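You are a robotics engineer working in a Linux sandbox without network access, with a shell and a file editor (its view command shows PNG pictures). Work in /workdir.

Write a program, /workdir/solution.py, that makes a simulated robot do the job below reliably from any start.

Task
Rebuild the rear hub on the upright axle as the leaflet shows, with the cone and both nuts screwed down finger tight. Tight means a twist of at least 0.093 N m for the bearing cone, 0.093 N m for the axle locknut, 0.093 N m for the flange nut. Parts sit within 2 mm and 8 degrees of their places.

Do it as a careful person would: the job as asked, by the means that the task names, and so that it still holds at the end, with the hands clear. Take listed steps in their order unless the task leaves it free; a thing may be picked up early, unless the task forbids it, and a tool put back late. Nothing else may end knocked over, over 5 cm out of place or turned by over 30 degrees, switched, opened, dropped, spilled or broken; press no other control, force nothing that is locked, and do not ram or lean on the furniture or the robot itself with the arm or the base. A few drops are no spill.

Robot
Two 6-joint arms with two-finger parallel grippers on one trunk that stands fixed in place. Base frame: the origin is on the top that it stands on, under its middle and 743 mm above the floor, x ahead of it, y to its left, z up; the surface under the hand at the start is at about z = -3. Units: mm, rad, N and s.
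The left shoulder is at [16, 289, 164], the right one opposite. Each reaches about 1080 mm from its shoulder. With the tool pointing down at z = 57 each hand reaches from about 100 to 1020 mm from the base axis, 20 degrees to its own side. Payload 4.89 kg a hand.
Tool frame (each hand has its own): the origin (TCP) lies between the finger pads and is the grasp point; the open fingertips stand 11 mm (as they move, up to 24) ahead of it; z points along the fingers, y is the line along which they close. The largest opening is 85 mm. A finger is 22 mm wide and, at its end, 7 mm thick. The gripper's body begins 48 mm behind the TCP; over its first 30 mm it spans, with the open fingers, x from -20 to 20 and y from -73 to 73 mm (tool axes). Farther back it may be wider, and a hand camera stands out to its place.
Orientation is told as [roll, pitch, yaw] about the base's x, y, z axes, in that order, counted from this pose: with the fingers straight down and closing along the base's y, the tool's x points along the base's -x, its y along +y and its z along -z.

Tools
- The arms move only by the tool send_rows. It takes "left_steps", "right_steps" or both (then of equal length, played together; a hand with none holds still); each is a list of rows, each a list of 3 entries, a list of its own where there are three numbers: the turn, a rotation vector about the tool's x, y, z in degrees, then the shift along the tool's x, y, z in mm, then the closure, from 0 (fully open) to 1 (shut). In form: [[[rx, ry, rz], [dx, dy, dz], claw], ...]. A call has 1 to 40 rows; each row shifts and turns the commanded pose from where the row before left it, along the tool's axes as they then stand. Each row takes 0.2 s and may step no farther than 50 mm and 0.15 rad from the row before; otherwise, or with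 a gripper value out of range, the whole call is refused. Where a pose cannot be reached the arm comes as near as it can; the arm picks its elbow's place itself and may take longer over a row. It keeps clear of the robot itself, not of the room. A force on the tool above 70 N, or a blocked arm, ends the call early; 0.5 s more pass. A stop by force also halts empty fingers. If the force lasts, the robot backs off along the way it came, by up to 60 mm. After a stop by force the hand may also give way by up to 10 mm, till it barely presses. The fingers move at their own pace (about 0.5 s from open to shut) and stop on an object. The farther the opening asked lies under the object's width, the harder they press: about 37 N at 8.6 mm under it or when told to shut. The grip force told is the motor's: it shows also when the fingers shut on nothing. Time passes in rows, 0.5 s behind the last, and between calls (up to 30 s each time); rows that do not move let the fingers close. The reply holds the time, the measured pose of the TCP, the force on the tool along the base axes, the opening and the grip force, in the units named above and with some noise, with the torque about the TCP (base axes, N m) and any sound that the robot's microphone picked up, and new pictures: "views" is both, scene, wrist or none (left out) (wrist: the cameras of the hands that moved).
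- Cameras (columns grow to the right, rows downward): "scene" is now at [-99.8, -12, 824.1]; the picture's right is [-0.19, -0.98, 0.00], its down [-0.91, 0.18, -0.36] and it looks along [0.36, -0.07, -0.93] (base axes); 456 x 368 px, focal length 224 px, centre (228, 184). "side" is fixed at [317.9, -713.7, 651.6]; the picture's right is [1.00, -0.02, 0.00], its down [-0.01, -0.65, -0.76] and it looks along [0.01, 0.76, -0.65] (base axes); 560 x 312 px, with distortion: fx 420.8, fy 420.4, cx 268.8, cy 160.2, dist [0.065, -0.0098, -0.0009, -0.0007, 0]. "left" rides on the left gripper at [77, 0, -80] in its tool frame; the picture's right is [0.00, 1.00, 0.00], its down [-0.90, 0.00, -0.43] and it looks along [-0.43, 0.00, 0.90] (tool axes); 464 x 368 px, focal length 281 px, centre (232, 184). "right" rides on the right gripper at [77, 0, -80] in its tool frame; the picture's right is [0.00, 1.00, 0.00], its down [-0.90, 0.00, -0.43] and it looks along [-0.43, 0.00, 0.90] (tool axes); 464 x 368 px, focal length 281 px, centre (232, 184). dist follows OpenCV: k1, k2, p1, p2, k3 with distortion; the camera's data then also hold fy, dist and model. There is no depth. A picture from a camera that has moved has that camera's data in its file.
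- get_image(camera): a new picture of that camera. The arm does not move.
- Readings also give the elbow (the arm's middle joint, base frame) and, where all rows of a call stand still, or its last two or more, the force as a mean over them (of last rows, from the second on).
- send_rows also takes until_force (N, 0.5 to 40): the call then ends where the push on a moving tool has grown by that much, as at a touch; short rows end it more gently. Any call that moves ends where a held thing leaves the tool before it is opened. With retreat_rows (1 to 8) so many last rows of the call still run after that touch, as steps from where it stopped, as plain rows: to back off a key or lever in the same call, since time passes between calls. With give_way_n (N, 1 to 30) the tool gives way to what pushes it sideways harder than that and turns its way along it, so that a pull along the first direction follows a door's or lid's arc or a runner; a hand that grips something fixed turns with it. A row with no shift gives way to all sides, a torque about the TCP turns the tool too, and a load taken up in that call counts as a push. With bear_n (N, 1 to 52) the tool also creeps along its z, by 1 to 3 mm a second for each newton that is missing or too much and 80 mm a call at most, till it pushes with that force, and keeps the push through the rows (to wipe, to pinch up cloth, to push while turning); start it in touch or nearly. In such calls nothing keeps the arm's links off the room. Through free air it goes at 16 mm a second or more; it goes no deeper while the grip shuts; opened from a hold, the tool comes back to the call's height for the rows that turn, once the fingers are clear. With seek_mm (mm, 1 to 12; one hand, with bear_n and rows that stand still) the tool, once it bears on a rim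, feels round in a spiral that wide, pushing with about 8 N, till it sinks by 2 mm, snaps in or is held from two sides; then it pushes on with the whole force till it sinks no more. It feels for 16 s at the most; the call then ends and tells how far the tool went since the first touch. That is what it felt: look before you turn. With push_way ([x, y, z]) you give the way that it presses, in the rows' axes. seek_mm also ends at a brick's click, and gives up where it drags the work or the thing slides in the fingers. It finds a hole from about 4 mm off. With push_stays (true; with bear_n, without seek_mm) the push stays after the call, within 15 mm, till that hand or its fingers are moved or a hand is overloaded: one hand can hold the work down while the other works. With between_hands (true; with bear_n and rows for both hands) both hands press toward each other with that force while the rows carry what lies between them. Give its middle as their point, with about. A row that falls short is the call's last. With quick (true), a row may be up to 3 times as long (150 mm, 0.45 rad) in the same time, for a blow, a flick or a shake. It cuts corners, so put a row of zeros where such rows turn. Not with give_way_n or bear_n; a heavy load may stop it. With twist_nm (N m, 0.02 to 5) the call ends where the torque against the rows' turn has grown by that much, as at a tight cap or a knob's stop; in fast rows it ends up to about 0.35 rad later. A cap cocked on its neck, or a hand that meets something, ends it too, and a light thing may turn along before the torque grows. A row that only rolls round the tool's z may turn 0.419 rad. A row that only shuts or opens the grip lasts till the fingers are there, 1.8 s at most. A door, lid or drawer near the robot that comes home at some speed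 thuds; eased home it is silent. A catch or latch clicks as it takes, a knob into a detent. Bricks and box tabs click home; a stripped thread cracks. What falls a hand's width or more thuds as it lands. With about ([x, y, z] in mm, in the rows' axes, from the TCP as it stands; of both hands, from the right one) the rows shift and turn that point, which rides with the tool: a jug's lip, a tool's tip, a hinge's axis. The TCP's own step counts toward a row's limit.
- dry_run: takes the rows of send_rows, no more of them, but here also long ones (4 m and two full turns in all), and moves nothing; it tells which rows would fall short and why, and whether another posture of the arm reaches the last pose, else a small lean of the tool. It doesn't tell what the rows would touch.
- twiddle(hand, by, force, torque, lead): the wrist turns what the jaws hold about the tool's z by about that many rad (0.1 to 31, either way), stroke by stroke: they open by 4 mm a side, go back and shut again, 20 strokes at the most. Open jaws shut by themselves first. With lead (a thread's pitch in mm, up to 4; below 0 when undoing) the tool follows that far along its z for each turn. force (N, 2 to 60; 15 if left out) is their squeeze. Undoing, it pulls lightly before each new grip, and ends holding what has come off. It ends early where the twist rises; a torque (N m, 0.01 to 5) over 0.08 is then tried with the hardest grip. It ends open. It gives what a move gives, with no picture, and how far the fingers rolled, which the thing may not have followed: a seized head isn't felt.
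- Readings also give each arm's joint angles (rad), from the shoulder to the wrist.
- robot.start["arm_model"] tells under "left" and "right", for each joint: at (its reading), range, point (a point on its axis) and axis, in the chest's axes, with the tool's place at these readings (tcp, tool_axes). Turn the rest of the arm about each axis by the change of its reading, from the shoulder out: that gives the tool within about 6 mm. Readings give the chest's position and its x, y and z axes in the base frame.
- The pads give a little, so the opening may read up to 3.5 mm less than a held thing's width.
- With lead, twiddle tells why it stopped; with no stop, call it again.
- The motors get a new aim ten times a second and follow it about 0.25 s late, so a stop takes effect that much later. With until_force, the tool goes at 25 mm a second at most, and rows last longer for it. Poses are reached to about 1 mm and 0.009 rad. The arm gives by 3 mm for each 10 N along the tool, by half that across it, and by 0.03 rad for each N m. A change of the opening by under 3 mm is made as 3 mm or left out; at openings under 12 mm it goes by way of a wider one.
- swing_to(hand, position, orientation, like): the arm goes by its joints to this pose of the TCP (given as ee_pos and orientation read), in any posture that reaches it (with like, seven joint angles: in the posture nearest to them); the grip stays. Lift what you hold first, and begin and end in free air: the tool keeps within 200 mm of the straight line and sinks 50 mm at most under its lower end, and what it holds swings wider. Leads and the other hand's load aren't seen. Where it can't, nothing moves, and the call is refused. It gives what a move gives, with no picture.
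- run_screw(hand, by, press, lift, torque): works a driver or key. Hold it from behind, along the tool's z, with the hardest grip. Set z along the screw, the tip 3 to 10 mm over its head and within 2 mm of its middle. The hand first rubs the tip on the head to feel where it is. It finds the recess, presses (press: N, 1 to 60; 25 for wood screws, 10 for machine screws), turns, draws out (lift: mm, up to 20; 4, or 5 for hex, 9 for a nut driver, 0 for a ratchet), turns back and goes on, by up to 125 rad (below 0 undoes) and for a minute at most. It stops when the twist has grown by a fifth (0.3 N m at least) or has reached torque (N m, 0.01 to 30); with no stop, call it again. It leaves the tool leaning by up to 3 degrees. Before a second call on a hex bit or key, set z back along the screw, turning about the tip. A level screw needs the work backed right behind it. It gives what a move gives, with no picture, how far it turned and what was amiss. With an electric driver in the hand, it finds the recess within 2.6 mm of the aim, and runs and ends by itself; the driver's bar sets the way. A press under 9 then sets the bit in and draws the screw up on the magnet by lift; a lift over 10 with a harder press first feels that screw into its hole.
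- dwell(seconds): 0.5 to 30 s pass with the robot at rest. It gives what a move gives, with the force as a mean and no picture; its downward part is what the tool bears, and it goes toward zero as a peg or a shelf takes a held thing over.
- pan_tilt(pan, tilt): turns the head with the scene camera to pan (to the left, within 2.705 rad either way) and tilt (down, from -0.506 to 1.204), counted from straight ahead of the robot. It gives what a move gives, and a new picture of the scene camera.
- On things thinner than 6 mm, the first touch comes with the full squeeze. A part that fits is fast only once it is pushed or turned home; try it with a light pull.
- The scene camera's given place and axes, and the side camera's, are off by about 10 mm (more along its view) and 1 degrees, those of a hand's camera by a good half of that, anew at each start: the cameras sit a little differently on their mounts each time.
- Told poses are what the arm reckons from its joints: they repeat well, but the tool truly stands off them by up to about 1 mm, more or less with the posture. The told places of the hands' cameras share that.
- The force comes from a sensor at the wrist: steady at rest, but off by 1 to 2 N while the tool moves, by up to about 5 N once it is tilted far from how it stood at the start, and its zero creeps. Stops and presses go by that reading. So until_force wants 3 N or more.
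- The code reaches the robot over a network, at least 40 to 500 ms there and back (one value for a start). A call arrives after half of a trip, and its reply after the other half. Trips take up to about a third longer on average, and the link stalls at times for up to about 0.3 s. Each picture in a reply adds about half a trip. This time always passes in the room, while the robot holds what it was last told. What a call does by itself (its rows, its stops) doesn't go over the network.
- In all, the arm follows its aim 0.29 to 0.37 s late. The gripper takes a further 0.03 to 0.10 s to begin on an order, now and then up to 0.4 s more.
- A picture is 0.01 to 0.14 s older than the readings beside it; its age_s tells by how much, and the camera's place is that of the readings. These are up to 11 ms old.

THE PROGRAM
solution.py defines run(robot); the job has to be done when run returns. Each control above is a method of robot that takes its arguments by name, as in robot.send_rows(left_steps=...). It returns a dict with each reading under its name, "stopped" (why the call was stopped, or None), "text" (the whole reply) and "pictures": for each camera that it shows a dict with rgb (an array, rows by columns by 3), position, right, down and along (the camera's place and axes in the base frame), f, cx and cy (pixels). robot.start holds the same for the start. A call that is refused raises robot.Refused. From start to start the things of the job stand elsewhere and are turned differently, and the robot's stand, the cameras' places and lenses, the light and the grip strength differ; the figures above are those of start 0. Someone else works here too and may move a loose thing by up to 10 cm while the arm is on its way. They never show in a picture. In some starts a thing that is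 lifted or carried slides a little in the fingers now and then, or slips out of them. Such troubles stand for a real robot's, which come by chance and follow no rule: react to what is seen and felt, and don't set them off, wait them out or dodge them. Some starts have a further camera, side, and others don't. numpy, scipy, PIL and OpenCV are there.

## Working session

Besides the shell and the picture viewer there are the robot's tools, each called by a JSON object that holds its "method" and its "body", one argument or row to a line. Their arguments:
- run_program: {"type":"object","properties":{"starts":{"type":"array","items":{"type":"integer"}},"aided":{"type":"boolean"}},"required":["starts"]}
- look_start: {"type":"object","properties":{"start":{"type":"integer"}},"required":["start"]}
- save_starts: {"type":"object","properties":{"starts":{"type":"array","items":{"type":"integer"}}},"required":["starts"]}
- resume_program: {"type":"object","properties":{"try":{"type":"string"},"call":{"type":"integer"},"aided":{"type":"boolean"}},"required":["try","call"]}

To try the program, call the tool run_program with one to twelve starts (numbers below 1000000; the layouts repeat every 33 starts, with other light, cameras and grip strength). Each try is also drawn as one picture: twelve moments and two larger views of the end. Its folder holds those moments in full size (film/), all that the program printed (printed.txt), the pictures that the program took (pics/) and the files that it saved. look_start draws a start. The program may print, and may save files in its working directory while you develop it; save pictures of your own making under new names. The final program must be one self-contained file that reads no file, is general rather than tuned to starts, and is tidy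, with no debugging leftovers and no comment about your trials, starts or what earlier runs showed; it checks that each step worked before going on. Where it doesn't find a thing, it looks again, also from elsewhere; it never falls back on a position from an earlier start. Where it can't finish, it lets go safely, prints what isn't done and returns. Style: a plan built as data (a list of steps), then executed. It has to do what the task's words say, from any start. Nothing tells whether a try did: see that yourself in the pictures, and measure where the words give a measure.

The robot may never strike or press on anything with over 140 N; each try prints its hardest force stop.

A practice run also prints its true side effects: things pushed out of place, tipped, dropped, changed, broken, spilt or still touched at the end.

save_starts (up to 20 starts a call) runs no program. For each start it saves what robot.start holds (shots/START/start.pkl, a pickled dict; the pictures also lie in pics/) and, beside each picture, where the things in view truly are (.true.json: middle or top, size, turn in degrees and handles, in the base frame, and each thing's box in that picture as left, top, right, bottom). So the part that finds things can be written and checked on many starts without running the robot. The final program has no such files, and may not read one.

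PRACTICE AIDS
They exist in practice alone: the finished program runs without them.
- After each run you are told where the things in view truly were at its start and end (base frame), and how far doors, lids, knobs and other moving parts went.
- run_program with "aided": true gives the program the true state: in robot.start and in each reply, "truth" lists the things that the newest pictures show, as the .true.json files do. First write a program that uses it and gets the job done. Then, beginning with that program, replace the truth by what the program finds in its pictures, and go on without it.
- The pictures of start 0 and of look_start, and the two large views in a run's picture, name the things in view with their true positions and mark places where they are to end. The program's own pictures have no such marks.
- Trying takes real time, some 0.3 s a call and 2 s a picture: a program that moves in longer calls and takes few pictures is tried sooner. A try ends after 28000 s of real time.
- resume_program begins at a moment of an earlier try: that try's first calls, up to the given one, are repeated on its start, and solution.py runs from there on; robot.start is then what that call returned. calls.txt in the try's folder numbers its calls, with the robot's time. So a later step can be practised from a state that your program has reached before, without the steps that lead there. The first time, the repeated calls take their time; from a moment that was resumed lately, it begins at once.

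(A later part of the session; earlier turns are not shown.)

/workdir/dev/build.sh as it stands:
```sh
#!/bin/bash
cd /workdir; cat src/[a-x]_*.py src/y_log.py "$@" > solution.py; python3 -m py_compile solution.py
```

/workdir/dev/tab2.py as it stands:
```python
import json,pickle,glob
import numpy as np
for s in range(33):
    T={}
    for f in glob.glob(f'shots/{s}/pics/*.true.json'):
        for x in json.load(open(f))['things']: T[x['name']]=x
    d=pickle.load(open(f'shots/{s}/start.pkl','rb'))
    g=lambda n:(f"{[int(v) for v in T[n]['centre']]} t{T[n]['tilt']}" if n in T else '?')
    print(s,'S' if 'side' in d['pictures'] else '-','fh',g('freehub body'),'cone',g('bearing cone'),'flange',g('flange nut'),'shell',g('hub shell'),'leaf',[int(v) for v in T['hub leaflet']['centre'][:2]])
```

```bash
cd /workdir && cat src/g_job.py
```

```text
# ---------------------------------------------------------------- the job

OTHER = {"left": "right", "right": "left"}
ATTEMPTS = 8
TIGHT, FIRM = 0.11, 0.15  # N m: the least twist that counts as tight, and the twist aimed for
LOOKOUTS = [(190, -170, 290), (190, 0, 290), (190, 170, 290), (400, 230, 330), (400, 0, 330), (400, -230, 330)]


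class OutOfReach(Trouble):
    """The working hand has no room or no reach for something."""


class Job:
    def __init__(self, robot):
        self.robot, self.bench = robot, Bench()
        self.hands = {name: Hand(robot, name) for name in OTHER}
        self.hand = None

    # ------------------------------------------------------------ getting about

    def use(self, name):
        """Makes this the working hand and puts the other one out of its way."""
        self.hands[OTHER[name]].park()
        self.hand = self.hands[name]
        self.hand.unpark()

    def hands_for(self, step, place, shunned):
        """The hands' names, first the one that works best at this place: an arm is cramped near its own base."""
        def cost(name):
            away = np.linalg.norm(flat(place - self.hands[name].base))
            return max(0, 340 - away, away - 780) + 10 * (name == step.board) + 1000 * (name == shunned)

        return sorted(OTHER, key=cost)

    def route(self, goal):
        """Straight to `goal` if that is near and clear, else up, across and down."""
        hand, bench = self.hand, self.bench
        start = hand.aim
        if np.linalg.norm(flat(goal.pos - start.pos)) < 2 and np.allclose(goal.rot, start.rot, atol=0.03):
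            return [goal]
        if np.linalg.norm(goal.pos - start.pos) < 120 and not hand.held:
            if all(self.crowding(pose, opening) < 1.5 for pose in hand.path([goal]) for opening in (OPEN, hand.asked)):
                return [goal]
        near_leaflet = max(bench.leaflet.into(hand.bulk(pose, OPEN)[0][:7])[:, 0].max() for pose in (start, goal)) > 60
        level = bench.table + (LEAFLET[2] if near_leaflet else AXLE_HEIGHT) + max(map(hand.depth, (start, goal))) + 12
        return [hand.lifted(level), Pose(at_height(goal.pos, max(goal.pos[2], level)), goal.rot), goal]

    def crowding(self, pose, opening, but=None):
        """How much the hand lacks of ample room at this pose; infinite if it would hit something."""
        hand = self.hand
        if abs(hand.yaw(pose) - hand.pan(pose)) > 160 or pose.tilt < 120:
            return np.inf
        middles, radii = hand.bulk(pose, opening)
        room = self.bench.room(np.vstack([middles, hand.fingers(pose, opening)]), but)
        bulk, fingers = room[:len(radii)] - radii, room[len(radii):]
        if self.at_axle(pose):
            fingers[:] = np.inf
        if fingers.min() < -1.2 or bulk.min() < 0:
            return np.inf
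        return (np.maximum(1 - fingers / 6, 0) ** 2).sum() / 3 + (np.maximum(1 - bulk / 30, 0) ** 2).sum()

    def at_axle(self, pose):
        return np.linalg.norm(flat(pose.out(20 * UP) - self.bench.plate.pos)) < 20

    def choose(self, options, opening, but=None):
        """Of the (cost, pose) options, the cheapest and roomiest that the working hand can get to."""
        hand = self.hand
        costs = [cost + self.crowding(pose, opening, but) + abs(hand.yaw(pose)) / 1000 for cost, pose in options]
        for index in np.argsort(costs)[:80]:
            if np.isfinite(costs[index]) and hand.reaches(*self.route(options[index][1])):
                log('chose', hand.yaw(options[index][1]), 180 - options[index][1].tilt, options[index][0], costs[index], min(costs))
                return options[index][1]
        log('none', np.sort(costs)[:10])
        raise OutOfReach(f"the {hand.name} hand cannot get there")

    # ------------------------------------------------------------ looking

    def survey(self):
        """Learns where everything stands; each hand looks at the board across from it."""
        bench = self.bench
        views = [view for name in OTHER for view in self.survey_with(name)]
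        bench.pegs = [(bench.home(step).pos + 2 * UP, step.shape.radius - 3) for step in PLAN if step.home[2]]
        bench.places = {step: bench.home(step) for step in PLAN if not step.loose}
        for step in PLAN:
            if step.loose:
                for fit in sightings(views, step.shape, bench.table, bench.discs(step))[:1]:
                    log('sighted', step.name, fit.pose.out(step.shape.centre), fit.pose.tilt, fit.match)
                    if fit.match > 0.42 + 0.2 * step.shape.dark:
                        bench.places[step] = fit.pose

    def survey_with(self, name):
        """Calibrates a hand's camera over a board and measures the axle with it."""
        self.use(name)
        hand, bench = self.hand, self.bench
        hand.asked = OPEN
        for place in ((230, -150, 330), (210, -220, 340), (290, -100, 380)):
            views = [hand.look(hand.lifted(350), hand.overhead(*place))]
            board = find_slab(views[0], BOARD, bench.table, paleness).pose
            if board is None:
                continue
            views += [hand.look(Pose(at_height(board.pos, 240), facing(yaw))) for yaw in (-60, 60, 0)]
            mount, board = calibrate(views, board, 2)
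            plate = find_slab(views[0], PLATE, board.pose.pos[2] - BOARD.height, blueness).pose
            log('mount', mount, board.pose.pos, board.pose.yaw, board.match)
            if board.match > 0.6 and plate is not None:
                break
        else:
            raise Trouble(f"the {OTHER[name]} board or the axle stand was not found")
        hand.mount, bench.boards[OTHER[name]], bench.table = mount, board.pose, board.pose.pos[2] - BOARD.height
        bench.plate = refine(views, PLATE, plate, [9, 9, 0, 0, 0, 5], reaches=(6, 3, 2, 2)).pose
        bench.leaflet = find_leaflet(views[0], at_height(bench.plate.pos, bench.table)).pose
        self.measure_axle()
        return views

    def measure_axle(self):
        hand = self.hand
        tip = at_height(self.bench.plate.pos, self.bench.table + AXLE_HEIGHT)
        for yaws in ((-50, 50, 0), (-75, -25, 25, 75)):
            views = [hand.look(Pose(tip + 38 * UP, facing(yaw))) for yaw in yaws]
            fit = slide(views, AXLE_END, Pose(tip - AXLE_END.height * UP), grid(6, 0.4))
            fit = refine(views, AXLE_END, fit.pose, [2, 2, 2, 0.3, 0.3, 0])
            hand.tip = fit.pose.out(AXLE_END.height * UP)
            log('axle', hand.tip, hand.tip - tip, fit.match, fit.pose.tilt)
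            if fit.match > 0.4:
                return
        raise Trouble("the axle was not found on its stand")

    def views_of(self, top, count, earlier=()):
        """Close pictures, from different sides, of what lies under `top`."""
        hand, views = self.hand, list(earlier)
        hand.asked = OPEN
        while len(views) < count:
            sides = [hand.yaw(view.tool) for view in views]
            options = [(lift / 100 + 3 * sum(max(0, 1 - abs(wrap(yaw - side)) / 80) for side in sides),
                        Pose(top + lift * UP, facing(yaw))) for lift in (50, 100, 170) for yaw in range(-180, 180, 20)]
            views.append(hand.look(*self.route(self.choose(options, OPEN))))
        return views

    def inspect(self, step, guess):
        """The pose of the part that is thought to lie at `guess`, or None if it is not there."""
        bench, shape = self.bench, step.shape
        middle = guess.out(shape.centre)
        top = middle + shape.half_height(guess.rot) * UP
        views = self.views_of(top, 2)
        if not step.loose and np.linalg.norm(guess.pos - bench.home(step).pos) < 5:
            fit = refine(views, shape, slide(views, shape, bench.home(step), grid(4, 0.5)).pose, [2, 2, 0.5, 0, 0, 3])
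            log('peg', fit.pose.pos - guess.pos, fit.match)
            if fit.match > 0.45:
                return fit.pose
        views = self.views_of(top, 3, views)
        fit = recognise(views, shape, middle, bench.table)
        pose, middle = fit.pose, fit.pose.out(shape.centre)
        rivals = [refine(views, other.shape, slide(views, other.shape, place, grid(4, 0.5)).pose, [2, 2, 1, 0, 0, 3]).match
                  for other, place in bench.places.items()
                  if other is not step and np.linalg.norm(flat(place.pos - middle)) < other.shape.radius + 3]
        log('recognised', middle, pose.tilt, fit.match, rivals, truth(self, step, middle))
        if fit.match < max([0.31 + 0.12 * pose.axis[2] ** 2, *rivals]) + 0.03:
            return None
        if pose.tilt > 90 and not step.one_way:
            pose = shape.flipped(pose)
        tilt = min((pose.tilt, 0, 180), key=lambda level: abs(level - pose.tilt) or 5)
        level = Pose(middle, about(UP, heading(pose.axis)) @ about(Y, tilt))
        if shape.flats:
            level = level.spun(heading(pose.rot[:, 0] @ level.rot))
        return refine(views, shape, level @ Pose(-shape.centre), [1, 1, 1, 0, 0, 0], reaches=(2, 1.5)).pose

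    def scan(self):
        """Pictures of the whole bench."""
        hand, views = self.hand, []
        hand.asked = OPEN
        for place in LOOKOUTS:
            with suppress(OutOfReach):
                options = [(0, Pose(np.array(place, float), facing(yaw))) for yaw in (0, 30, -30)]
                views.append(hand.look(*self.route(self.choose(options, OPEN))))
        return views

    def guesses(self, step):
        """Where to look for a part: where it was last seen, then wherever either hand sees its like."""
        bench, tried = self.bench, []
        if step in bench.places:
            yield bench.places[step]
            del bench.places[step]
        for name in (self.hand.name, OTHER[self.hand.name]):
            self.use(name)
            for fit in sightings(self.scan(), step.shape, bench.table, bench.discs(step))[:6]:
                log('guess', fit.pose.out(step.shape.centre), fit.pose.tilt, fit.match, truth(self, step, fit.pose.pos))
                yield fit.pose

    def find(self, step, shunned):
        """Measures the part with the hand that is to take it."""
        for guess in self.guesses(step):
            for name in self.hands_for(step, guess.pos, shunned):
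                self.use(name)
                with suppress(OutOfReach):
                    pose = self.inspect(step, guess)
                    if pose is None:
                        break
                    self.bench.places[step] = pose
                    return pose
        raise Trouble("it was not found")

    # ------------------------------------------------------------ taking and laying down

    def grips(self, step, pose, leans, heights):
        """Options for holding the part, with the hand leaning so against its axis and the fingertips so high on it."""
        options = []
        for spin, (rank, lean) in product(range(0, 360, 15), enumerate(leans)):
            rot = pose.rot @ facing(spin, lean)
            askew = abs(wrap(spin - 30, 60)) if step.shape.flats else 0
            cost = 1.5 * rank + (askew / 15) ** 3 + 3 * abs(rot[2, 1]) + 30 * max(0, rot[2, 2] + 0.7)
            if abs(rot[2, 1]) < 0.4:
                options += [(cost + 2 * higher + aside,
                             Pose(pose.out(tips * UP) - rot @ (across, 0, finger_length(step.width)), rot))
                            for higher, tips in enumerate(heights)
                            for aside, across in ([(0, 8)] if step.lean else [(0, 0), (1.5, -4), (1.5, 4)])]
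        return options

    def grasp(self, step, pose, options):
        """Shuts the fingers on the part; returns the way out."""
        hand, shape = self.hand, step.shape
        grip = self.choose(options, step.width + 12, step)
        way = unit(UP - grip.rot[2, 1] * grip.rot[:, 1])
        top = pose.out(shape.centre)[2] + shape.half_height(-pose.rot)
        dip = top - hand.fingers(grip, step.width)[:, 2].min()
        hand.asked = step.width + 12
        view = hand.look(*self.route(grip.shifted((dip + 10) * way)))
        if not self.at_axle(grip):
            fit = refine([view], shape, pose, [1, 1, 0, 0, 0, 0])
            log('still there', fit.pose.pos - pose.pos, fit.match)
            if fit.match < 0.25:
                raise Trouble("it has moved")
        # A part so thin that the fingers barely pass it is taken from the floor that it lies on.
        further = 3.0 if dip < 3 else 0.0
        if hand.feel(-(dip + 6) * way, 5, 3) or hand.feel(-(4 + further) * way, 3.5, 0.8):
            short = (hand.pose.pos - grip.pos) @ way
            log('touched', short, hand.force)
            if short > 2.5:
                raise Trouble("the fingers came down on something")
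        hand.jaws(step.width + 4)
        hand.asked = step.width - (step.pinch / 2 if further else step.pinch)
        view = hand.look()
        log('grasped', hand.opening, hand.squeeze)
        if not hand.holds(step.width):
            raise Trouble("the fingers missed it")
        held = view.tool.inverse() @ pose
        lean = np.degrees(np.arctan2(held.axis[0], -held.axis[2]))
        hand.held = Pose(held.pos * [1, 0, 1], facing(30, lean).T)
        inhand(self, step, view)
        return way

    def take(self, step, pose, options):
        way = self.grasp(step, pose, options)
        self.hand.move(self.hand.aim.shifted(15 * way), step=6)

    def take_for_axle(self, step, pose):
        leans = [step.lean] if step.lean else [0, -15, 15]
        flush = 2.2 if step.lean else 0.4
        heights = [step.tips, flush if step.tips < flush else min(step.tips + 3, step.shape.height - 3)]
        self.take(step, pose, self.grips(step, pose, leans + [-30, -42, -50, -58] * bool(pose.tilt > 30), heights))

    def lay_down(self, step, tilt):
        """Lays the held part on a free spot with its axis tilted so."""
        hand, shape = self.hand, step.shape
        rests = [shape.resting(spot, about(UP, yaw) @ about(Y, sign * tilt) @ about(UP, -30))
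                 for spot in self.bench.free_spots(step) for yaw in range(0, 360, 20) for sign in (1, -1)]
        options = [(np.linalg.norm(rest.pos - hand.aim.pos) / 500, rest.shifted(12 * UP) @ hand.held.inverse())
                   for rest in rests]
        hand.move(*self.route(self.choose(options, step.width + 12, step)))
        hand.feel(-18 * UP, 3.5, 1)
        self.bench.places[step] = hand.pose @ hand.held
        hand.release(step.width + 12)
        hand.move(hand.aim.shifted(70 * UP))

    def turn_over(self, step, pose):
        """Lays a part that stands on its head on its side."""
        tips = max(step.shape.height / 2 + 1, 9)
        self.take(step, pose, self.grips(step, step.shape.flipped(pose), [48, 40], [tips, tips + 3]))
        self.lay_down(step, 95)

    def let_go(self, step):
        """Frees the working hand after a mishap, without dropping anything."""
        hand = self.hand
        hand.follow([], rest=2)
        if hand.held and hand.holds(step.width):
            part = hand.pose @ hand.held
            if not (self.at_axle(hand.pose) and part.pos[2] < hand.tip[2] - 2):
                hand.move(hand.aim.shifted(20 * UP))
                return self.lay_down(step, 0 if hand.held.tilt > 115 else 95)
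        hand.release(max(hand.opening, step.width + 10))
        hand.move(hand.lifted(hand.tip[2] + 45))

    # ------------------------------------------------------------ at the axle

    def seat(self, step, high=0.0):
        return self.hand.tip + (step.seat + high - AXLE_HEIGHT) * UP

    def still_held(self, step, view):
        """Whether the part sits in the fingers as it did; if not, its new place there is noted."""
        hand = self.hand
        if not hand.holds(step.width):
            raise Trouble("it slipped out of the fingers")
        kept, moved = in_fingers(view, step.shape, hand.held)
        inhand(self, step, view)
        if moved.match < kept.match + 0.12:
            return True
        hand.held = view.tool.inverse() @ moved.pose
        hand.held.pos[1] = 0
        return False

    def thread_on(self, step):
        """Brings the held part over the axle and slips it over the tip."""
        hand = self.hand
        for _ in range(5):
            options = [(0, Pose(self.seat(step, step.gap), about(UP, yaw)) @ hand.held.inverse())
                       for yaw in range(0, 360, 15)]
            over = self.choose(options, step.width + 16, step).shifted((AXLE_HEIGHT - step.seat - step.gap + 3) * UP)
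            if not self.still_held(step, hand.look(*self.route(over.shifted(17 * UP)))):
                continue
            for _ in range(4):
                hand.move(over, step=8)
                if np.linalg.norm(flat(hand.foot() - hand.tip)) < 0.45:
                    break
            if hand.feel(-7 * UP, 5, 1):
                log('blocked', hand.foot() - hand.tip)
                hand.seek()
            log('entered', hand.foot() - hand.tip)
            if hand.foot()[2] < hand.tip[2] - 2.5 and self.still_held(step, hand.look()):
                return
            hand.move(hand.lifted(over.pos[2] + 17), step=15)
        raise Trouble("it would not go over the axle")

    def lower(self, step):
        """Slides the held part down the axle till it bears, and lets go of it."""
        hand, seat = self.hand, self.seat(step)[2]
        for force in (5, step.press, step.press):
            free = hand.foot()[2] - seat - step.gap - 8
            if not (free > 2 and hand.feel(-free * UP, 6, 4)):
                hand.feel(-max(hand.foot()[2] - seat + 2 + 0.4 * force, 1) * UP, force, 1)
            log('down', hand.foot() - self.seat(step), hand.force)
            if hand.foot()[2] - seat < step.gap + 1.5 or not hand.holds(step.width):
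                break
            hand.seek()
        hand.release(step.width + 10)

    def feel_on_axle(self, step):
        """How high the part stands over its seat, felt with the fingertips; None if it is not on the axle."""
        hand = self.hand
        top = self.seat(step, step.shape.height + finger_length(step.feeler))
        over = Pose(top + (5 + step.gap) * UP, facing(hand.yaw(hand.aim) if hand.aim.tilt > 178 else 0))
        hand.asked = max(hand.asked, step.width + 8)
        hand.move(*self.route(over), step=25)
        hand.jaws(step.feeler)
        hand.feel(-(9 + step.gap) * UP, 4, 0.8)
        high = hand.pose.pos[2] - top[2]
        log('felt', high, hand.force, hand.opening)
        hand.move(hand.aim.shifted(4 * UP), step=10)
        hand.jaws(step.width + 10)
        return high if high > -min(step.shape.height / 2, 2.5) else None

    def see_on_axle(self, step):
        """How high the part stands over its seat, seen from two sides; None if it is not on the axle."""
        hand, shape = self.hand, step.shape
        hand.move(hand.lifted(hand.tip[2] + hand.depth(hand.aim) + 12))
        hand.asked = OPEN
        views = [hand.look(*self.route(Pose(hand.tip + 42 * UP, facing(yaw)) @ Pose(15 * X))) for yaw in (-45, 45)]
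        fit = slide(views, shape, Pose(self.seat(step)), np.arange(-2, 14, 0.5)[:, None] * UP)
        fit = refine(views, shape, fit.pose, [1, 1, 1, 0, 0, 0], reaches=(2, 1.5, 1.5))
        log('seen', fit.pose.pos - self.seat(step), fit.match)
        return fit.pose.pos[2] - self.seat(step)[2] if fit.match > 0.15 else None

    def screw(self, step, high):
        """Runs a threaded part down to its seat; returns how high it then stands."""
        hand = self.hand
        for _ in range(8):
            self.straddle(step, high + 1)
            stopped = "stopped:" in hand.twiddle(float(np.clip(2 * np.pi / PITCH * (high + 1), 6, 16)), torque=TIGHT)
            high = self.feel_on_axle(step)
            if high is None:
                raise Trouble("it came off the axle")
            if stopped and high < step.slack:
                break
        return high

    def straddle(self, step, high):
        self.hand.move(Pose(self.seat(step, high + step.tips + finger_length(step.width)),
                            facing(self.hand.yaw(self.hand.aim))), step=10)

    def tighten(self, step, high):
        """Turns on slowly with the hardest grip till the twist at rest is firm; a quick stroke only seems tight."""
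        hand = self.hand
        self.straddle(step, high)
        idle, twists = hand.torque[2], []
        hand.jaws(0)
        while len(twists) < 22 and sum(sorted(twists)[-2:]) < 2 * (FIRM if len(twists) < 8 else TIGHT):
            hand.follow([hand.aim.spun(0.3 * row) for row in range(1, 19)], twist_nm=2 * FIRM)
            twists.append(hand.torque[2] - idle)
        log('twists', np.array(twists), idle, hand.squeeze)
        hand.release(step.width + 10)
        if sum(sorted(twists)[-2:]) < 2 * TIGHT:
            raise Trouble("it did not come tight")

    def bring(self, step, shunned):
        """Finds the part, takes it the right way up and puts it on the axle."""
        pose = self.find(step, shunned)
        if pose.tilt > 125:
            self.turn_over(step, pose)
            pose = self.find(step, shunned)
        self.take_for_axle(step, pose)

    def settle(self, step):
        """Makes sure that the part sits in its place; tells whether it is on the axle at all."""
        hand = self.hand
        high = self.feel_on_axle(step) if step.feeler else self.see_on_axle(step)
        if high is None:
            return False
        self.bench.places.pop(step, None)
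        if step.threaded:
            high = self.screw(step, high)
        elif high > step.slack:
            pose = Pose(self.seat(step, high))
            self.grasp(step, pose, self.grips(step, pose, [step.lean], [step.tips]))
            self.lower(step)
        if high > step.slack:
            raise Trouble(f"it stands {high:.1f} mm over its seat")
        if step.threaded:
            self.tighten(step, high)
        if step.feeler:
            hand.tip = hand.tip + 0.7 * high * UP
        self.bench.fitted[step] = Pose(self.seat(step))
        hand.look(hand.lifted(hand.tip[2] + 42)); show(self, step)
        return True

    def carry_out(self, step):
        taken, shunned, reason = False, None, "it did not stay on the axle"
        for _ in range(ATTEMPTS):
            try:
                if not taken:
                    self.bring(step, shunned)
                    taken = True
                    self.thread_on(step)
                    self.lower(step)
                if self.settle(step):
                    return
                taken = False
            except (Trouble, self.robot.Refused) as trouble:
                print(f"{step.name}: {trouble}"); log('TROUBLE', trouble)
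                reason, shunned = str(trouble), self.hand.name if isinstance(trouble, OutOfReach) else None
                with suppress(Trouble):
                    self.let_go(step)
        raise Trouble(reason)
```

```bash
cd /workdir && cat src/y_log.py dev/full.py dev/cp.sh dev/l.sh dev/upto.py dev/lib.py dev/sub.py
```

```text
import pickle
np.set_printoptions(precision=2, suppress=True, linewidth=200)
LOG = []
_look = Hand.look
def _logged_look(self, *goals, **k):
    v = _look(self, *goals, **k)
    LOG.append(dict(hand=self.name, pic=self.reply["pictures"][self.name], p=self.pose.pos, opening=self.opening, mount=self.mount.copy(), truth=self.reply.get("truth"), tag=TAG[0], t=self.reply["clock"]))
    v.index = len(LOG) - 1
    return v
Hand.look = _logged_look
TAG = [""]
OUT = open("log.txt", "w")
def log(*a):
    print(*[round(float(x), 2) if isinstance(x, (float, np.floating)) else x for x in a], file=OUT, flush=True)
_read = Hand.read
CALLS = [-2]
def _logged_read(self, reply):
    r = _read(self, reply)
    CALLS[0] += 1
    extra = [l for l in reply["text"].split("\n") if not l.startswith(("clock", "left_", "right_", "chest", "head", "left joints", "right joints", "pictures"))]
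    log("   #", CALLS[0], self.name[0], reply["clock"], self.pose.pos, "F", self.force, "Tz", self.torque[2], "o", self.opening, self.squeeze, *extra)
    return r
Hand.read = _logged_read
_reaches = Hand.reaches
def _logged_reaches(self, *g):
    r = _reaches(self, *g)
    CALLS[0] += 1
    log("   #", CALLS[0], "dry", r, g[-1].pos, self.yaw(g[-1]))
    return r
Hand.reaches = _logged_reaches
def dump():
    pickle.dump(LOG, open("shots.pkl", "wb"))

def show(job,step):
    h=job.hand
    for t in h.reply.get('truth') or []:
        if np.linalg.norm(np.array(t['centre'][:2])-h.tip[:2])<30 and abs(t['centre'][2]-h.tip[2]+201-step.seat-step.shape.height/2)<15 and t['name']==NAMES[step]: log('   T',t['name'],np.array(t['centre'])-h.tip+201*UP,t['tilt'],t['yaw'],np.array(t['foot_top_z'])-h.tip[2]+201)

NAMES={s:next(n for n in ('dust seal','ball cage','thin washer',s.name) if n in s.name) for s in PLAN}
def truth(job,step,near):
    T=[t for t in job.hand.reply.get('truth') or [] if t['name']==NAMES[step]]
    if not T: return ''
    t=min(T,key=lambda t:np.linalg.norm(t['centre']-near))
    return f"TRUE off {(t['centre']-near).round(1)} tilt {t['tilt']}"
def inhand(job,step,view):
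    h=job.hand; k,m=in_fingers(view,step.shape,h.held); c=step.shape.centre; p=view.tool@h.held
    d=lambda f:((f.pose.out(c)-p.out(c))@view.tool.rot).round(1)
    log('inhand',view.index,'kept',d(k),k.match,'moved',d(m),round(np.degrees(rotvec_of(m.pose.rot@p.rot.T)@view.tool.rot[:,1])),m.match,truth(job,step,p.out(c)),round(p.tilt))

def checkpoint(job,name):
    b=job.bench
    d=dict(call=CALLS[0],hand=job.hand.name,hands={n:(h.mount,h.tip,h.asked,h.aim.pos,h.aim.rot) for n,h in job.hands.items()},table=b.table,
       poses={k:(v.pos,v.rot) for k,v in dict(plate=b.plate,leaflet=b.leaflet,**b.boards).items()},
       places={PLAN.index(s):(v.pos,v.rot) for s,v in b.places.items()},fitted={PLAN.index(s):(v.pos,v.rot) for s,v in b.fitted.items()})
    pickle.dump(d,open(f'cp_{name}.pkl','wb')); log('CHECKPOINT',name,CALLS[0])


def restore(job,blob):
    import base64
    d=pickle.loads(base64.b64decode(blob)); b=job.bench
    CALLS[0]=d['call']; job.hand=job.hands[d['hand']]
    for n,(m,t,a,p,r) in d['hands'].items():
        h=job.hands[n]; h.mount,h.tip,h.asked,h.aim=m,t,a,Pose(p,r)
    job.hands[OTHER[d['hand']]].parked=True
    b.table=d['table']; P={k:Pose(*v) for k,v in d['poses'].items()}
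    b.plate,b.leaflet=P.pop('plate'),P.pop('leaflet'); b.boards=P
    b.pegs=[(b.home(step).pos + 2 * UP, step.shape.radius - 3) for step in PLAN if step.home[2]]
    b.places={PLAN[i]:Pose(*v) for i,v in d['places'].items()}; b.fitted={PLAN[i]:Pose(*v) for i,v in d['fitted'].items()}

def run(robot):
  job=Job(robot)
  try:
    if 'BLOB' in globals(): restore(job,BLOB)
    else: TAG[0]='survey'; job.survey()
    for i,step in enumerate(PLAN[:globals().get('UPTO',14)]):
        if step in job.bench.fitted: continue
        TAG[0]=step.name; log('=====',step.name); checkpoint(job,i)
        job.carry_out(step)
    job.hand.move(job.hand.lifted(330)); print('DONE')
  except Trouble as e: print('GAVE UP',e)
  finally: dump()
#!/bin/bash
# cp.sh rundir name : writes dev/blob.py
python3 - "$@" <<'P'
import sys,base64,pickle
b=open(f'/workdir/runs/{sys.argv[1]}/cp_{sys.argv[2]}.pkl','rb').read()
open('/workdir/dev/blob.py','w').write(f'\nBLOB={base64.b64encode(b)!r}\n'); print('call',pickle.loads(b)['call'])
P
#!/bin/bash
# l.sh run start : condensed log
awk '/^   #/{ if ($0 ~ /heard|short|left the|leaves|slid|twi|roll/) print substr($0,1,420); next} /^CHECKPOINT|^chose|T axle stand/{next} {print substr($0,1,160)}' /workdir/runs/$(printf %03d $1)_start$2*/log.txt
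UPTO=7
import glob,pickle,sys,time
from mont import mont
exec(''.join(open(f).read() for f in sorted(glob.glob('/workdir/src/[a-x]_*.py'))))
np.set_printoptions(precision=2,suppress=True,linewidth=200)
def draw(v,items,half=None,k=None,size=300,gamma=0.7,centre=None):
    sh,po=items[0]
    c=v.project(po.out(sh.centre)) if centre is None else v.project(centre)
    if half is None: half=int(np.abs(v.trace(sh,po)[1]-c).max()*1.3+4)
    k=size/(2*half)
    M=np.array([[-k,0,k*c[0]+size/2],[0,-k,k*c[1]+size/2]])
    im=cv2.warpAffine(v.rgb,M,(size,size),flags=cv2.INTER_CUBIC)
    im=(255*(np.clip(im,0,255)/255)**gamma).astype(np.uint8)
    for (sh,po),col in zip(items,[(0,255,255),(255,0,255),(255,255,0)]*9):
        for p in v.trace(sh,po)[1]@M[:,:2].T+M[:,2]: cv2.circle(im,(int(round(p[0])),int(round(p[1]))),1,col,-1)
    return im
def rundir(n): return glob.glob(f'/workdir/runs/{n:03d}_*')[0]
def load(n): return pickle.load(open(rundir(n)+'/shots.pkl','rb'))
def mk(s,m=None): return View(s['pic'],s['p'],s['opening'],s['mount'] if m is None else m)
def bright(im): return (255*(im/255.)**0.7).astype(np.uint8)

def shots(run,st): return pickle.load(open(f'/workdir/runs/{run:03d}_start{st}/shots.pkl','rb'))

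ST=[0,7,8,9,11,13,15,16,22,26,27,28]
def group(run,st,name):
    S=[s for s in shots(run,st) if s['tag']==name]
    if not S: return None,None
    return [mk(s) for s in S[-3:]],[t for t in S[-1]['truth'] if t['name']==name][0]
def sub(f,*pairs):
    f='/workdir/'+f
    s=open(f).read()
    for a,b in zip(pairs[::2],pairs[1::2]):
        assert a in s,(f,a)
        s=s.replace(a,b)
    open(f,'w').write(s)
def cut(f,a,b,new):
    f='/workdir/'+f
    s=open(f).read(); i=s.index(a); j=s.index(b,i) if b else len(s)
    open(f,'w').write(s[:i]+new+s[j:])
```

```bash
cd /workdir && dev/build.sh dev/upto.py dev/full.py && python3 dev/tab2.py | head -40
```

```text
0 S fh [160, 234, 20] t17 cone [153, -285, 6] t0 flange [199, -269, 20] t0 shell [311, 278, 46] t0 leaf [549, 45]
1 S fh [123, 60, 9] t0 cone [359, -45, 0] t0 flange [172, -277, 14] t0 shell [335, 246, 40] t0 leaf [527, 7]
2 S fh [132, 104, 17] t0 cone [375, -4, 7] t0 flange [147, -312, 21] t0 shell [342, 228, 48] t0 leaf [525, -71]
3 S fh [149, 105, 14] t0 cone [89, -206, 4] t0 flange [172, -290, 18] t0 shell [377, 215, 45] t0 leaf [515, -101]
4 S fh [207, 163, 10] t0 cone [190, -95, 1] t0 flange [266, -214, 15] t0 shell [350, 349, 41] t0 leaf [570, 73]
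5 S fh [163, 106, 17] t0 cone [160, -133, 8] t0 flange [197, -318, 22] t0 shell [397, 200, 48] t0 leaf [565, -63]
6 S fh [169, 161, 10] t0 cone [175, -213, 1] t0 flange [240, -299, 15] t0 shell [330, 239, 41] t0 leaf [554, -26]
7 S fh [415, 132, 25] t0 cone [224, -167, 27] t0 flange [216, -236, 21] t0 shell [390, 308, 47] t0 leaf [558, -9]
8 S fh [129, 104, 14] t0 cone [298, 90, 14] t0 flange [193, -289, 19] t0 shell [341, 241, 45] t0 leaf [515, -63]
9 S fh [525, 261, 11] t0 cone [214, -118, 2] t0 flange [253, -243, 16] t0 shell [420, 279, 42] t0 leaf [598, -46]
10 S fh [170, 62, 16] t0 cone [192, -271, 7] t0 flange [261, -310, 21] t0 shell [361, 242, 47] t0 leaf [554, -61]
11 S fh [402, 106, 17] t19 cone [176, -313, 2] t0 flange [233, -324, 16] t0 shell [344, 217, 43] t0 leaf [571, -26]
12 S fh [215, 95, 13] t0 cone [241, -188, 4] t0 flange [290, -233, 18] t0 shell [337, 321, 44] t0 leaf [608, 34]
13 S fh [287, 229, 18] t0 cone [99, -33, 0] t0 flange [190, -188, 14] t0 shell [300, 345, 40] t0 leaf [503, 47]
14 S fh [175, 134, 9] t0 cone [448, 132, 0] t0 flange [221, -204, 14] t0 shell [393, 317, 40] t0 leaf [604, 67]
15 S fh [194, 263, 17] t0 cone [224, -169, 17] t0 flange [244, -271, 22] t0 shell [386, 279, 48] t0 leaf [591, 30]
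16 S fh [361, 115, 18] t19 cone [443, -265, 4] t0 flange [248, -270, 18] t0 shell [327, 290, 44] t0 leaf [535, 21]
17 S fh [327, 97, 22] t20 cone [200, -240, 8] t0 flange [250, -287, 21] t0 shell [352, 274, 48] t0 leaf [541, -19]
18 S fh [176, 40, 13] t0 cone [442, -109, 4] t0 flange [236, -164, 18] t0 shell [302, 393, 44] t0 leaf [533, 152]
19 S fh [321, 189, 25] t0 cone [150, -170, 6] t0 flange [224, -209, 20] t0 shell [369, 334, 47] t0 leaf [577, 39]
20 S fh [349, 41, 23] t0 cone [220, -286, 5] t0 flange [268, -354, 19] t0 shell [358, 189, 45] t0 leaf [591, -30]
21 S fh [156, 12, 10] t0 cone [192, -113, 1] t0 flange [201, -337, 15] t0 shell [377, 192, 41] t0 leaf [542, -106]
22 S fh [408, 276, 15] t18 cone [147, -213, 0] t180 flange [188, -274, 14] t0 shell [317, 270, 41] t0 leaf [545, -25]
23 S fh [145, 127, 14] t0 cone [140, -221, 5] t0 flange [173, -299, 19] t0 shell [391, 215, 45] t0 leaf [518, -112]
24 S fh [453, 219, 12] t0 cone [221, -170, 3] t0 flange [297, -297, 17] t0 shell [341, 253, 43] t0 leaf [584, -40]
25 S fh [420, 290, 17] t0 cone [387, 25, 8] t0 flange [209, -311, 22] t0 shell [306, 251, 48] t0 leaf [554, 23]
26 S fh [138, 26, 11] t0 cone [354, -21, 2] t97 flange [196, -372, 16] t0 shell [336, 159, 42] t0 leaf [503, -140]
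27 S fh [116, 88, 10] t0 cone [320, -312, 1] t97 flange [143, -299, 14] t0 shell [383, 208, 41] t0 leaf [483, -63]
28 S fh [138, -82, 16] t0 cone [132, -238, 15] t0 flange [147, -314, 20] t0 shell [365, 212, 47] t0 leaf [486, -50]
29 S fh [164, 69, 11] t0 cone [370, 47, 1] t0 flange [153, -295, 15] t0 shell [350, 236, 42] t0 leaf [541, -52]
30 S fh [101, 225, 13] t0 cone [368, -230, 3] t0 flange [130, -191, 17] t0 shell [323, 331, 44] t0 leaf [489, 40]
31 S fh [148, 70, 14] t0 cone [379, 12, 5] t0 flange [133, -290, 19] t0 shell [368, 214, 45] t0 leaf [537, -111]
32 S fh [194, 153, 13] t0 cone [344, -221, 3] t0 flange [136, -299, 17] t0 shell [385, 211, 44] t0 leaf [534, -78]
```

View /workdir/start0/pics/000_side.png

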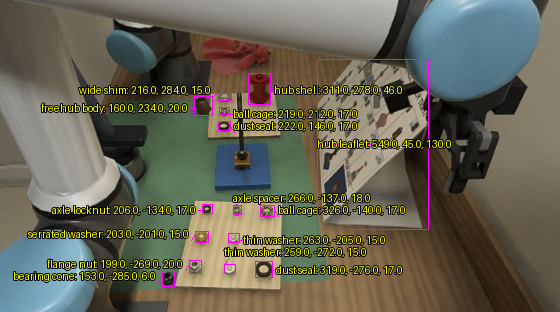

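{"method": "run_program", "body": {
  "starts": [4,22,26,0,7,9],
  "aided": true
}}

```text
start 4: the program ran to its end; ended at 727 s after 223 calls; force stops 0; side effects: none; picture: runs/024_start4/film.png
truly, at the start (base frame, mm): hub shell middle [350.0, 349.0, 41.0], turned 159.0 degrees; freehub body middle [207.0, 163.0, 10.0], turned -105.0 degrees; wide shim middle [281.0, 358.0, 10.0], turned -91.0 degrees; ball cage middle [280.0, 286.0, 13.0], turned -91.0 degrees; dust seal middle [278.0, 220.0, 12.0], turned -91.0 degrees; ball cage middle [388.0, -80.0, 13.0], turned -91.0 degrees; dust seal middle [386.0, -216.0, 12.0], turned -91.0 degrees; axle spacer middle [328.0, -79.0, 13.0], turned -91.0 degrees; thin washer middle [327.0, -147.0, 10.0], turned -91.0 degrees; thin washer middle [326.0, -215.0, 10.0], turned -91.0 degrees; serrated washer middle [267.0, -146.0, 11.0], turned -91.0 degrees; bearing cone middle [190.0, -95.0, 1.0], turned -164.0 degrees; axle locknut middle [268.0, -78.0, 12.0], turned -91.0 degrees; flange nut middle [266.0, -214.0, 15.0], turned -91.0 degrees; hub leaflet middle [570.0, 73.0, 125.0], turned -82.0 degrees; club jersey middle [430.0, -423.0, 28.0], its own corners (two of the hem, then the upper outer ends) [[350.0, -418.0, -6.0], [426.0, -400.0, -6.0], [446.0, -522.0, -7.0], [370.0, -350.0, -5.0]], the middle of its top edge [522.0, -476.0, -6.0], 17% lying open
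truly, at the end (base frame, mm): hub shell middle [319.0, 67.0, 80.0], turned 117.0 degrees; freehub body middle [319.0, 68.0, 130.0], turned -116.0 degrees; wide shim middle [319.0, 67.0, 111.0], turned -96.0 degrees; ball cage middle [319.0, 67.0, 47.0], turned -137.0 degrees; dust seal middle [318.0, 68.0, 37.0], turned -151.0 degrees; ball cage middle [319.0, 68.0, 142.0], turned -100.0 degrees; dust seal middle [386.0, -216.0, 12.0], turned -91.0 degrees; axle spacer middle [328.0, -79.0, 13.0], turned -91.0 degrees; thin washer middle [327.0, -147.0, 10.0], turned -91.0 degrees; thin washer middle [326.0, -215.0, 10.0], turned -91.0 degrees; serrated washer middle [267.0, -146.0, 11.0], turned -91.0 degrees; bearing cone middle [319.0, 67.0, 151.0], turned -168.0 degrees; axle locknut middle [268.0, -78.0, 12.0], turned -91.0 degrees; flange nut middle [266.0, -214.0, 15.0], turned -91.0 degrees; axle stand middle [319.0, 67.0, 93.0], turned -90.0 degrees; hub leaflet middle [570.0, 73.0, 125.0], turned -82.0 degrees
DONE

start 22: the program ran to its end; ended at 1096 s after 380 calls; force stops 0; side effects: none; picture: runs/024_start22/film.png
truly, at the start (base frame, mm): hub shell middle [317.0, 270.0, 41.0], turned 62.0 degrees; freehub body middle [408.0, 276.0, 15.0], turned 150.0 degrees; wide shim middle [252.0, 285.0, 10.0], turned -97.0 degrees; ball cage middle [243.0, 213.0, 12.0], turned -97.0 degrees; dust seal middle [234.0, 148.0, 11.0], turned -97.0 degrees; ball cage middle [330.0, -161.0, 12.0], turned -100.0 degrees; dust seal middle [306.0, -295.0, 11.0], turned -100.0 degrees; axle spacer middle [270.0, -150.0, 13.0], turned -100.0 degrees; thin washer middle [259.0, -217.0, 10.0], turned -100.0 degrees; thin washer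 middle [247.0, -284.0, 10.0], turned -100.0 degrees; serrated washer middle [200.0, -207.0, 10.0], turned -100.0 degrees; bearing cone middle [147.0, -213.0, 0.0], turned -177.0 degrees; axle locknut middle [211.0, -140.0, 12.0], turned -100.0 degrees; flange nut middle [188.0, -274.0, 14.0], turned -100.0 degrees; hub leaflet middle [545.0, -25.0, 124.0], turned -87.0 degrees; club jersey middle [372.0, -501.0, 27.0], its own corners (two of the hem, then the upper outer ends) [[291.0, -494.0, -7.0], [368.0, -478.0, -7.0], [384.0, -600.0, -7.0], [314.0, -426.0, -5.0]], the middle of its top edge [462.0, -557.0, -7.0], 17% lying open
truly, at the end (base frame, mm): hub shell middle [275.0, -8.0, 79.0], turned 59.0 degrees; freehub body middle [276.0, -8.0, 129.0], turned 138.0 degrees; wide shim middle [276.0, -7.0, 110.0], turned -96.0 degrees; ball cage middle [142.0, -61.0, -5.0], turned -88.0 degrees; dust seal middle [276.0, -7.0, 36.0], turned -92.0 degrees; ball cage middle [276.0, -8.0, 141.0], turned -115.0 degrees; dust seal middle [306.0, -295.0, 11.0], turned -100.0 degrees; axle spacer middle [270.0, -150.0, 13.0], turned -100.0 degrees; thin washer middle [259.0, -217.0, 10.0], turned -100.0 degrees; thin washer middle [247.0, -284.0, 10.0], turned -100.0 degrees; serrated washer middle [200.0, -207.0, 10.0], turned -100.0 degrees; bearing cone middle [276.0, -7.0, 150.0], turned -28.0 degrees; axle locknut middle [211.0, -140.0, 12.0], turned -100.0 degrees; flange nut middle [188.0, -274.0, 14.0], turned -100.0 degrees; axle stand middle [276.0, -7.0, 92.0], turned -92.0 degrees; hub leaflet middle [545.0, -25.0, 124.0], turned -87.0 degrees
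lower ball cage: the right hand cannot get there
freehub body: the right hand did not get to its place: stopped in row 5 (right hand): the held thing left the tool; the commanded pose is now the measured one
freehub body: the right hand cannot get there
bearing cone: the left hand did not get to its place: stopped in row 9 (left hand): the held thing left the tool; the commanded pose is now the measured one
DONE

start 26: the program ran to its end; ended at 892 s after 285 calls; force stops 0; side effects: none; picture: runs/024_start26/film.png
truly, at the start (base frame, mm): hub shell middle [336.0, 159.0, 42.0], turned -94.0 degrees; freehub body middle [138.0, 26.0, 11.0], turned -100.0 degrees; wide shim middle [242.0, 176.0, 11.0], turned -94.0 degrees; ball cage middle [237.0, 104.0, 14.0], turned -94.0 degrees; dust seal middle [233.0, 38.0, 13.0], turned -94.0 degrees; ball cage middle [327.0, -247.0, 14.0], turned -95.0 degrees; dust seal middle [315.0, -383.0, 13.0], turned -95.0 degrees; axle spacer middle [268.0, -242.0, 14.0], turned -95.0 degrees; thin washer middle [262.0, -309.0, 11.0], turned -95.0 degrees; thin washer middle [255.0, -377.0, 11.0], turned -95.0 degrees; serrated washer middle [202.0, -304.0, 12.0], turned -95.0 degrees; bearing cone middle [354.0, -21.0, 2.0], turned 170.0 degrees; axle locknut middle [208.0, -236.0, 13.0], turned -95.0 degrees; flange nut middle [196.0, -372.0, 16.0], turned -95.0 degrees; club jersey middle [347.0, -603.0, 29.0], its own corners (two of the hem, then the upper outer ends) [[267.0, -593.0, -5.0], [344.0, -580.0, -5.0], [357.0, -703.0, -6.0], [292.0, -526.0, -4.0]], the middle of its top edge [436.0, -662.0, -5.0], 17% lying open; hub leaflet middle [503.0, -140.0, 126.0], turned -89.0 degrees
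truly, at the end (base frame, mm): hub shell middle [267.0, -106.0, 81.0], turned -102.0 degrees; freehub body middle [267.0, -107.0, 130.0], turned -102.0 degrees; wide shim middle [267.0, -107.0, 112.0], turned -95.0 degrees; ball cage middle [268.0, -106.0, 47.0], turned -94.0 degrees; dust seal middle [268.0, -106.0, 38.0], turned 179.0 degrees; ball cage middle [268.0, -107.0, 143.0], turned -100.0 degrees; dust seal middle [315.0, -383.0, 13.0], turned -95.0 degrees; axle spacer middle [268.0, -242.0, 14.0], turned -95.0 degrees; thin washer middle [262.0, -309.0, 11.0], turned -95.0 degrees; thin washer middle [255.0, -377.0, 11.0], turned -95.0 degrees; serrated washer middle [202.0, -304.0, 12.0], turned -95.0 degrees; bearing cone middle [268.0, -107.0, 152.0], turned -70.0 degrees; axle locknut middle [208.0, -236.0, 13.0], turned -95.0 degrees; flange nut middle [196.0, -372.0, 16.0], turned -95.0 degrees; axle stand middle [268.0, -107.0, 94.0], turned -94.0 degrees; hub leaflet middle [503.0, -140.0, 126.0], turned -89.0 degrees
DONE

start 0: the program ran to its end; ended at 345 s after 119 calls; force stops 1, the hardest at 70 N; side effects: none; picture: runs/024_start0/film.png
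truly, at the start (base frame, mm): hub shell middle [311.0, 278.0, 46.0], turned -88.0 degrees; freehub body middle [160.0, 234.0, 20.0], turned -156.0 degrees; wide shim middle [216.0, 284.0, 15.0], turned -88.0 degrees; ball cage middle [219.0, 212.0, 17.0], turned -88.0 degrees; dust seal middle [222.0, 146.0, 17.0], turned -88.0 degrees; ball cage middle [326.0, -140.0, 17.0], turned -93.0 degrees; dust seal middle [319.0, -276.0, 17.0], turned -93.0 degrees; axle spacer middle [266.0, -137.0, 18.0], turned -93.0 degrees; thin washer middle [263.0, -205.0, 15.0], turned -93.0 degrees; thin washer middle [259.0, -272.0, 15.0], turned -93.0 degrees; serrated washer middle [203.0, -201.0, 15.0], turned -93.0 degrees; bearing cone middle [153.0, -285.0, 6.0], turned 117.0 degrees; axle locknut middle [206.0, -134.0, 17.0], turned -93.0 degrees; flange nut middle [199.0, -269.0, 20.0], turned -93.0 degrees; hub leaflet middle [549.0, 45.0, 130.0], turned -94.0 degrees; club jersey middle [408.0, -478.0, 33.0], its own corners (two of the hem, then the upper outer ends) [[327.0, -477.0, -1.0], [402.0, -455.0, -1.0], [428.0, -576.0, -2.0], [344.0, -408.0, 0.0]], the middle of its top edge [502.0, -527.0, -1.0], 17% lying open
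truly, at the end (base frame, mm): hub shell middle [311.0, 278.0, 46.0], turned -88.0 degrees; freehub body middle [160.0, 234.0, 20.0], turned -156.0 degrees; wide shim middle [216.0, 284.0, 15.0], turned -88.0 degrees; ball cage middle [219.0, 212.0, 17.0], turned -88.0 degrees; dust seal middle [273.0, 7.0, 42.0], turned -135.0 degrees; ball cage middle [326.0, -140.0, 17.0], turned -93.0 degrees; dust seal middle [319.0, -276.0, 17.0], turned -93.0 degrees; axle spacer middle [266.0, -137.0, 18.0], turned -93.0 degrees; thin washer middle [263.0, -205.0, 15.0], turned -93.0 degrees; thin washer middle [259.0, -272.0, 15.0], turned -93.0 degrees; serrated washer middle [203.0, -201.0, 15.0], turned -93.0 degrees; bearing cone middle [153.0, -285.0, 6.0], turned 117.0 degrees; axle locknut middle [206.0, -134.0, 17.0], turned -93.0 degrees; flange nut middle [199.0, -269.0, 20.0], turned -93.0 degrees; shell board middle [269.0, 217.0, 7.0], turned -88.0 degrees; axle stand middle [273.0, 6.0, 98.0], turned -88.0 degrees
lower ball cage: the right hand did not get to its place: stopped in row 24 (right hand): the arm was blocked (forearm on something outside); the commanded pose is now the measured one
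lower ball cage: the right hand did not get to its place: stopped in row 6 (right hand): the arm was blocked; the commanded pose is now the measured one
lower ball cage: the right hand did not get to its place: stopped in row 6 (right hand): the arm was blocked (forearm on something outside); the commanded pose is now the measured one
lower ball cage: the right hand did not get to its place: stopped in row 6 (right hand): the arm was blocked; the commanded pose is now the measured one
lower ball cage: the right hand did not get to its place: stopped in row 6 (right hand): the force on the tool passed its limit at 70 N (the readings are from after the stop); the commanded pose is now the measured one
lower ball cage: the right hand did not get to its place: stopped in row 6 (right hand): the arm was blocked; the commanded pose is now the measured one
lower ball cage: the right hand did not get to its place: stopped in row 6 (right hand): the arm was blocked; the commanded pose is now the measured one
lower ball cage: the right hand did not get to its place: stopped in row 6 (right hand): the arm was blocked (forearm on something outside); the commanded pose is now the measured one
GAVE UP the right hand did not get to its place: stopped in row 6 (right hand): the arm was blocked (forearm on something outside); the commanded pose is now the measured one

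start 7: the program ran to its end; ended at 799 s after 245 calls; force stops 0; side effects: none; picture: runs/024_start7/film.png
truly, at the start (base frame, mm): hub shell middle [390.0, 308.0, 47.0], turned 40.0 degrees; freehub body middle [415.0, 132.0, 25.0], turned -175.0 degrees; wide shim middle [309.0, 306.0, 16.0], turned -97.0 degrees; ball cage middle [300.0, 234.0, 19.0], turned -97.0 degrees; dust seal middle [292.0, 169.0, 18.0], turned -97.0 degrees; ball cage middle [354.0, -118.0, 19.0], turned -98.0 degrees; dust seal middle [334.0, -253.0, 18.0], turned -98.0 degrees; axle spacer middle [295.0, -110.0, 19.0], turned -98.0 degrees; thin washer middle [285.0, -177.0, 16.0], turned -98.0 degrees; thin washer middle [275.0, -244.0, 16.0], turned -98.0 degrees; serrated washer middle [226.0, -169.0, 17.0], turned -103.0 degrees; bearing cone middle [224.0, -167.0, 27.0], turned -149.0 degrees; axle locknut middle [235.0, -101.0, 18.0], turned -98.0 degrees; flange nut middle [216.0, -236.0, 21.0], turned -98.0 degrees; hub leaflet middle [558.0, -9.0, 131.0], turned -102.0 degrees; club jersey middle [371.0, -478.0, 34.0], its own corners (two of the hem, then the upper outer ends) [[291.0, -464.0, 0.0], [369.0, -455.0, 0.0], [375.0, -578.0, -1.0], [320.0, -398.0, 1.0]], the middle of its top edge [456.0, -542.0, 0.0], 17% lying open
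truly, at the end (base frame, mm): hub shell middle [319.0, 22.0, 86.0], turned -1.0 degrees; freehub body middle [319.0, 22.0, 135.0], turned -175.0 degrees; wide shim middle [319.0, 22.0, 117.0], turned -94.0 degrees; ball cage middle [319.0, 22.0, 52.0], turned -122.0 degrees; dust seal middle [319.0, 23.0, 43.0], turned -122.0 degrees; ball cage middle [319.0, 22.0, 148.0], turned -112.0 degrees; dust seal middle [334.0, -253.0, 18.0], turned -98.0 degrees; axle spacer middle [295.0, -110.0, 19.0], turned -98.0 degrees; thin washer middle [285.0, -177.0, 16.0], turned -98.0 degrees; thin washer middle [275.0, -244.0, 16.0], turned -98.0 degrees; serrated washer middle [226.0, -169.0, 17.0], turned -103.0 degrees; bearing cone middle [319.0, 22.0, 157.0], turned -159.0 degrees; axle locknut middle [235.0, -101.0, 18.0], turned -98.0 degrees; flange nut middle [216.0, -236.0, 21.0], turned -98.0 degrees; axle stand middle [319.0, 22.0, 99.0], turned -97.0 degrees; hub leaflet middle [558.0, -9.0, 131.0], turned -102.0 degrees
DONE

start 9: the program ran to its end; ended at 769 s after 237 calls; force stops 0; side effects: none; picture: runs/024_start9/film.png
truly, at the start (base frame, mm): hub shell middle [420.0, 279.0, 42.0], turned -95.0 degrees; freehub body middle [525.0, 261.0, 11.0], turned -176.0 degrees; wide shim middle [326.0, 297.0, 11.0], turned -95.0 degrees; ball cage middle [320.0, 226.0, 14.0], turned -95.0 degrees; dust seal middle [314.0, 160.0, 13.0], turned -95.0 degrees; ball cage middle [374.0, -107.0, 14.0], turned -90.0 degrees; dust seal middle [373.0, -243.0, 13.0], turned -90.0 degrees; axle spacer middle [314.0, -107.0, 14.0], turned -90.0 degrees; thin washer middle [314.0, -175.0, 11.0], turned -90.0 degrees; thin washer middle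 [313.0, -243.0, 11.0], turned -90.0 degrees; serrated washer middle [254.0, -175.0, 12.0], turned -90.0 degrees; bearing cone middle [214.0, -118.0, 2.0], turned -76.0 degrees; axle locknut middle [254.0, -107.0, 13.0], turned -90.0 degrees; flange nut middle [253.0, -243.0, 16.0], turned -90.0 degrees; hub leaflet middle [598.0, -46.0, 126.0], turned -95.0 degrees; shell board middle [370.0, 223.0, 3.0], turned -95.0 degrees
truly, at the end (base frame, mm): hub shell middle [337.0, 25.0, 80.0], turned -146.0 degrees; freehub body middle [337.0, 25.0, 130.0], turned 170.0 degrees; wide shim middle [338.0, 25.0, 111.0], turned -122.0 degrees; ball cage middle [337.0, 25.0, 47.0], turned -135.0 degrees; dust seal middle [338.0, 24.0, 38.0], turned -108.0 degrees; ball cage middle [338.0, 24.0, 143.0], turned -130.0 degrees; dust seal middle [373.0, -243.0, 13.0], turned -90.0 degrees; axle spacer middle [314.0, -107.0, 14.0], turned -90.0 degrees; thin washer middle [314.0, -175.0, 11.0], turned -90.0 degrees; thin washer middle [313.0, -243.0, 11.0], turned -90.0 degrees; serrated washer middle [254.0, -175.0, 12.0], turned -90.0 degrees; bearing cone middle [337.0, 24.0, 151.0], turned -151.0 degrees; axle locknut middle [254.0, -107.0, 13.0], turned -90.0 degrees; flange nut middle [253.0, -243.0, 16.0], turned -90.0 degrees; axle stand middle [337.0, 24.0, 94.0], turned -97.0 degrees; hub leaflet middle [598.0, -46.0, 126.0], turned -95.0 degrees
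DONE
```

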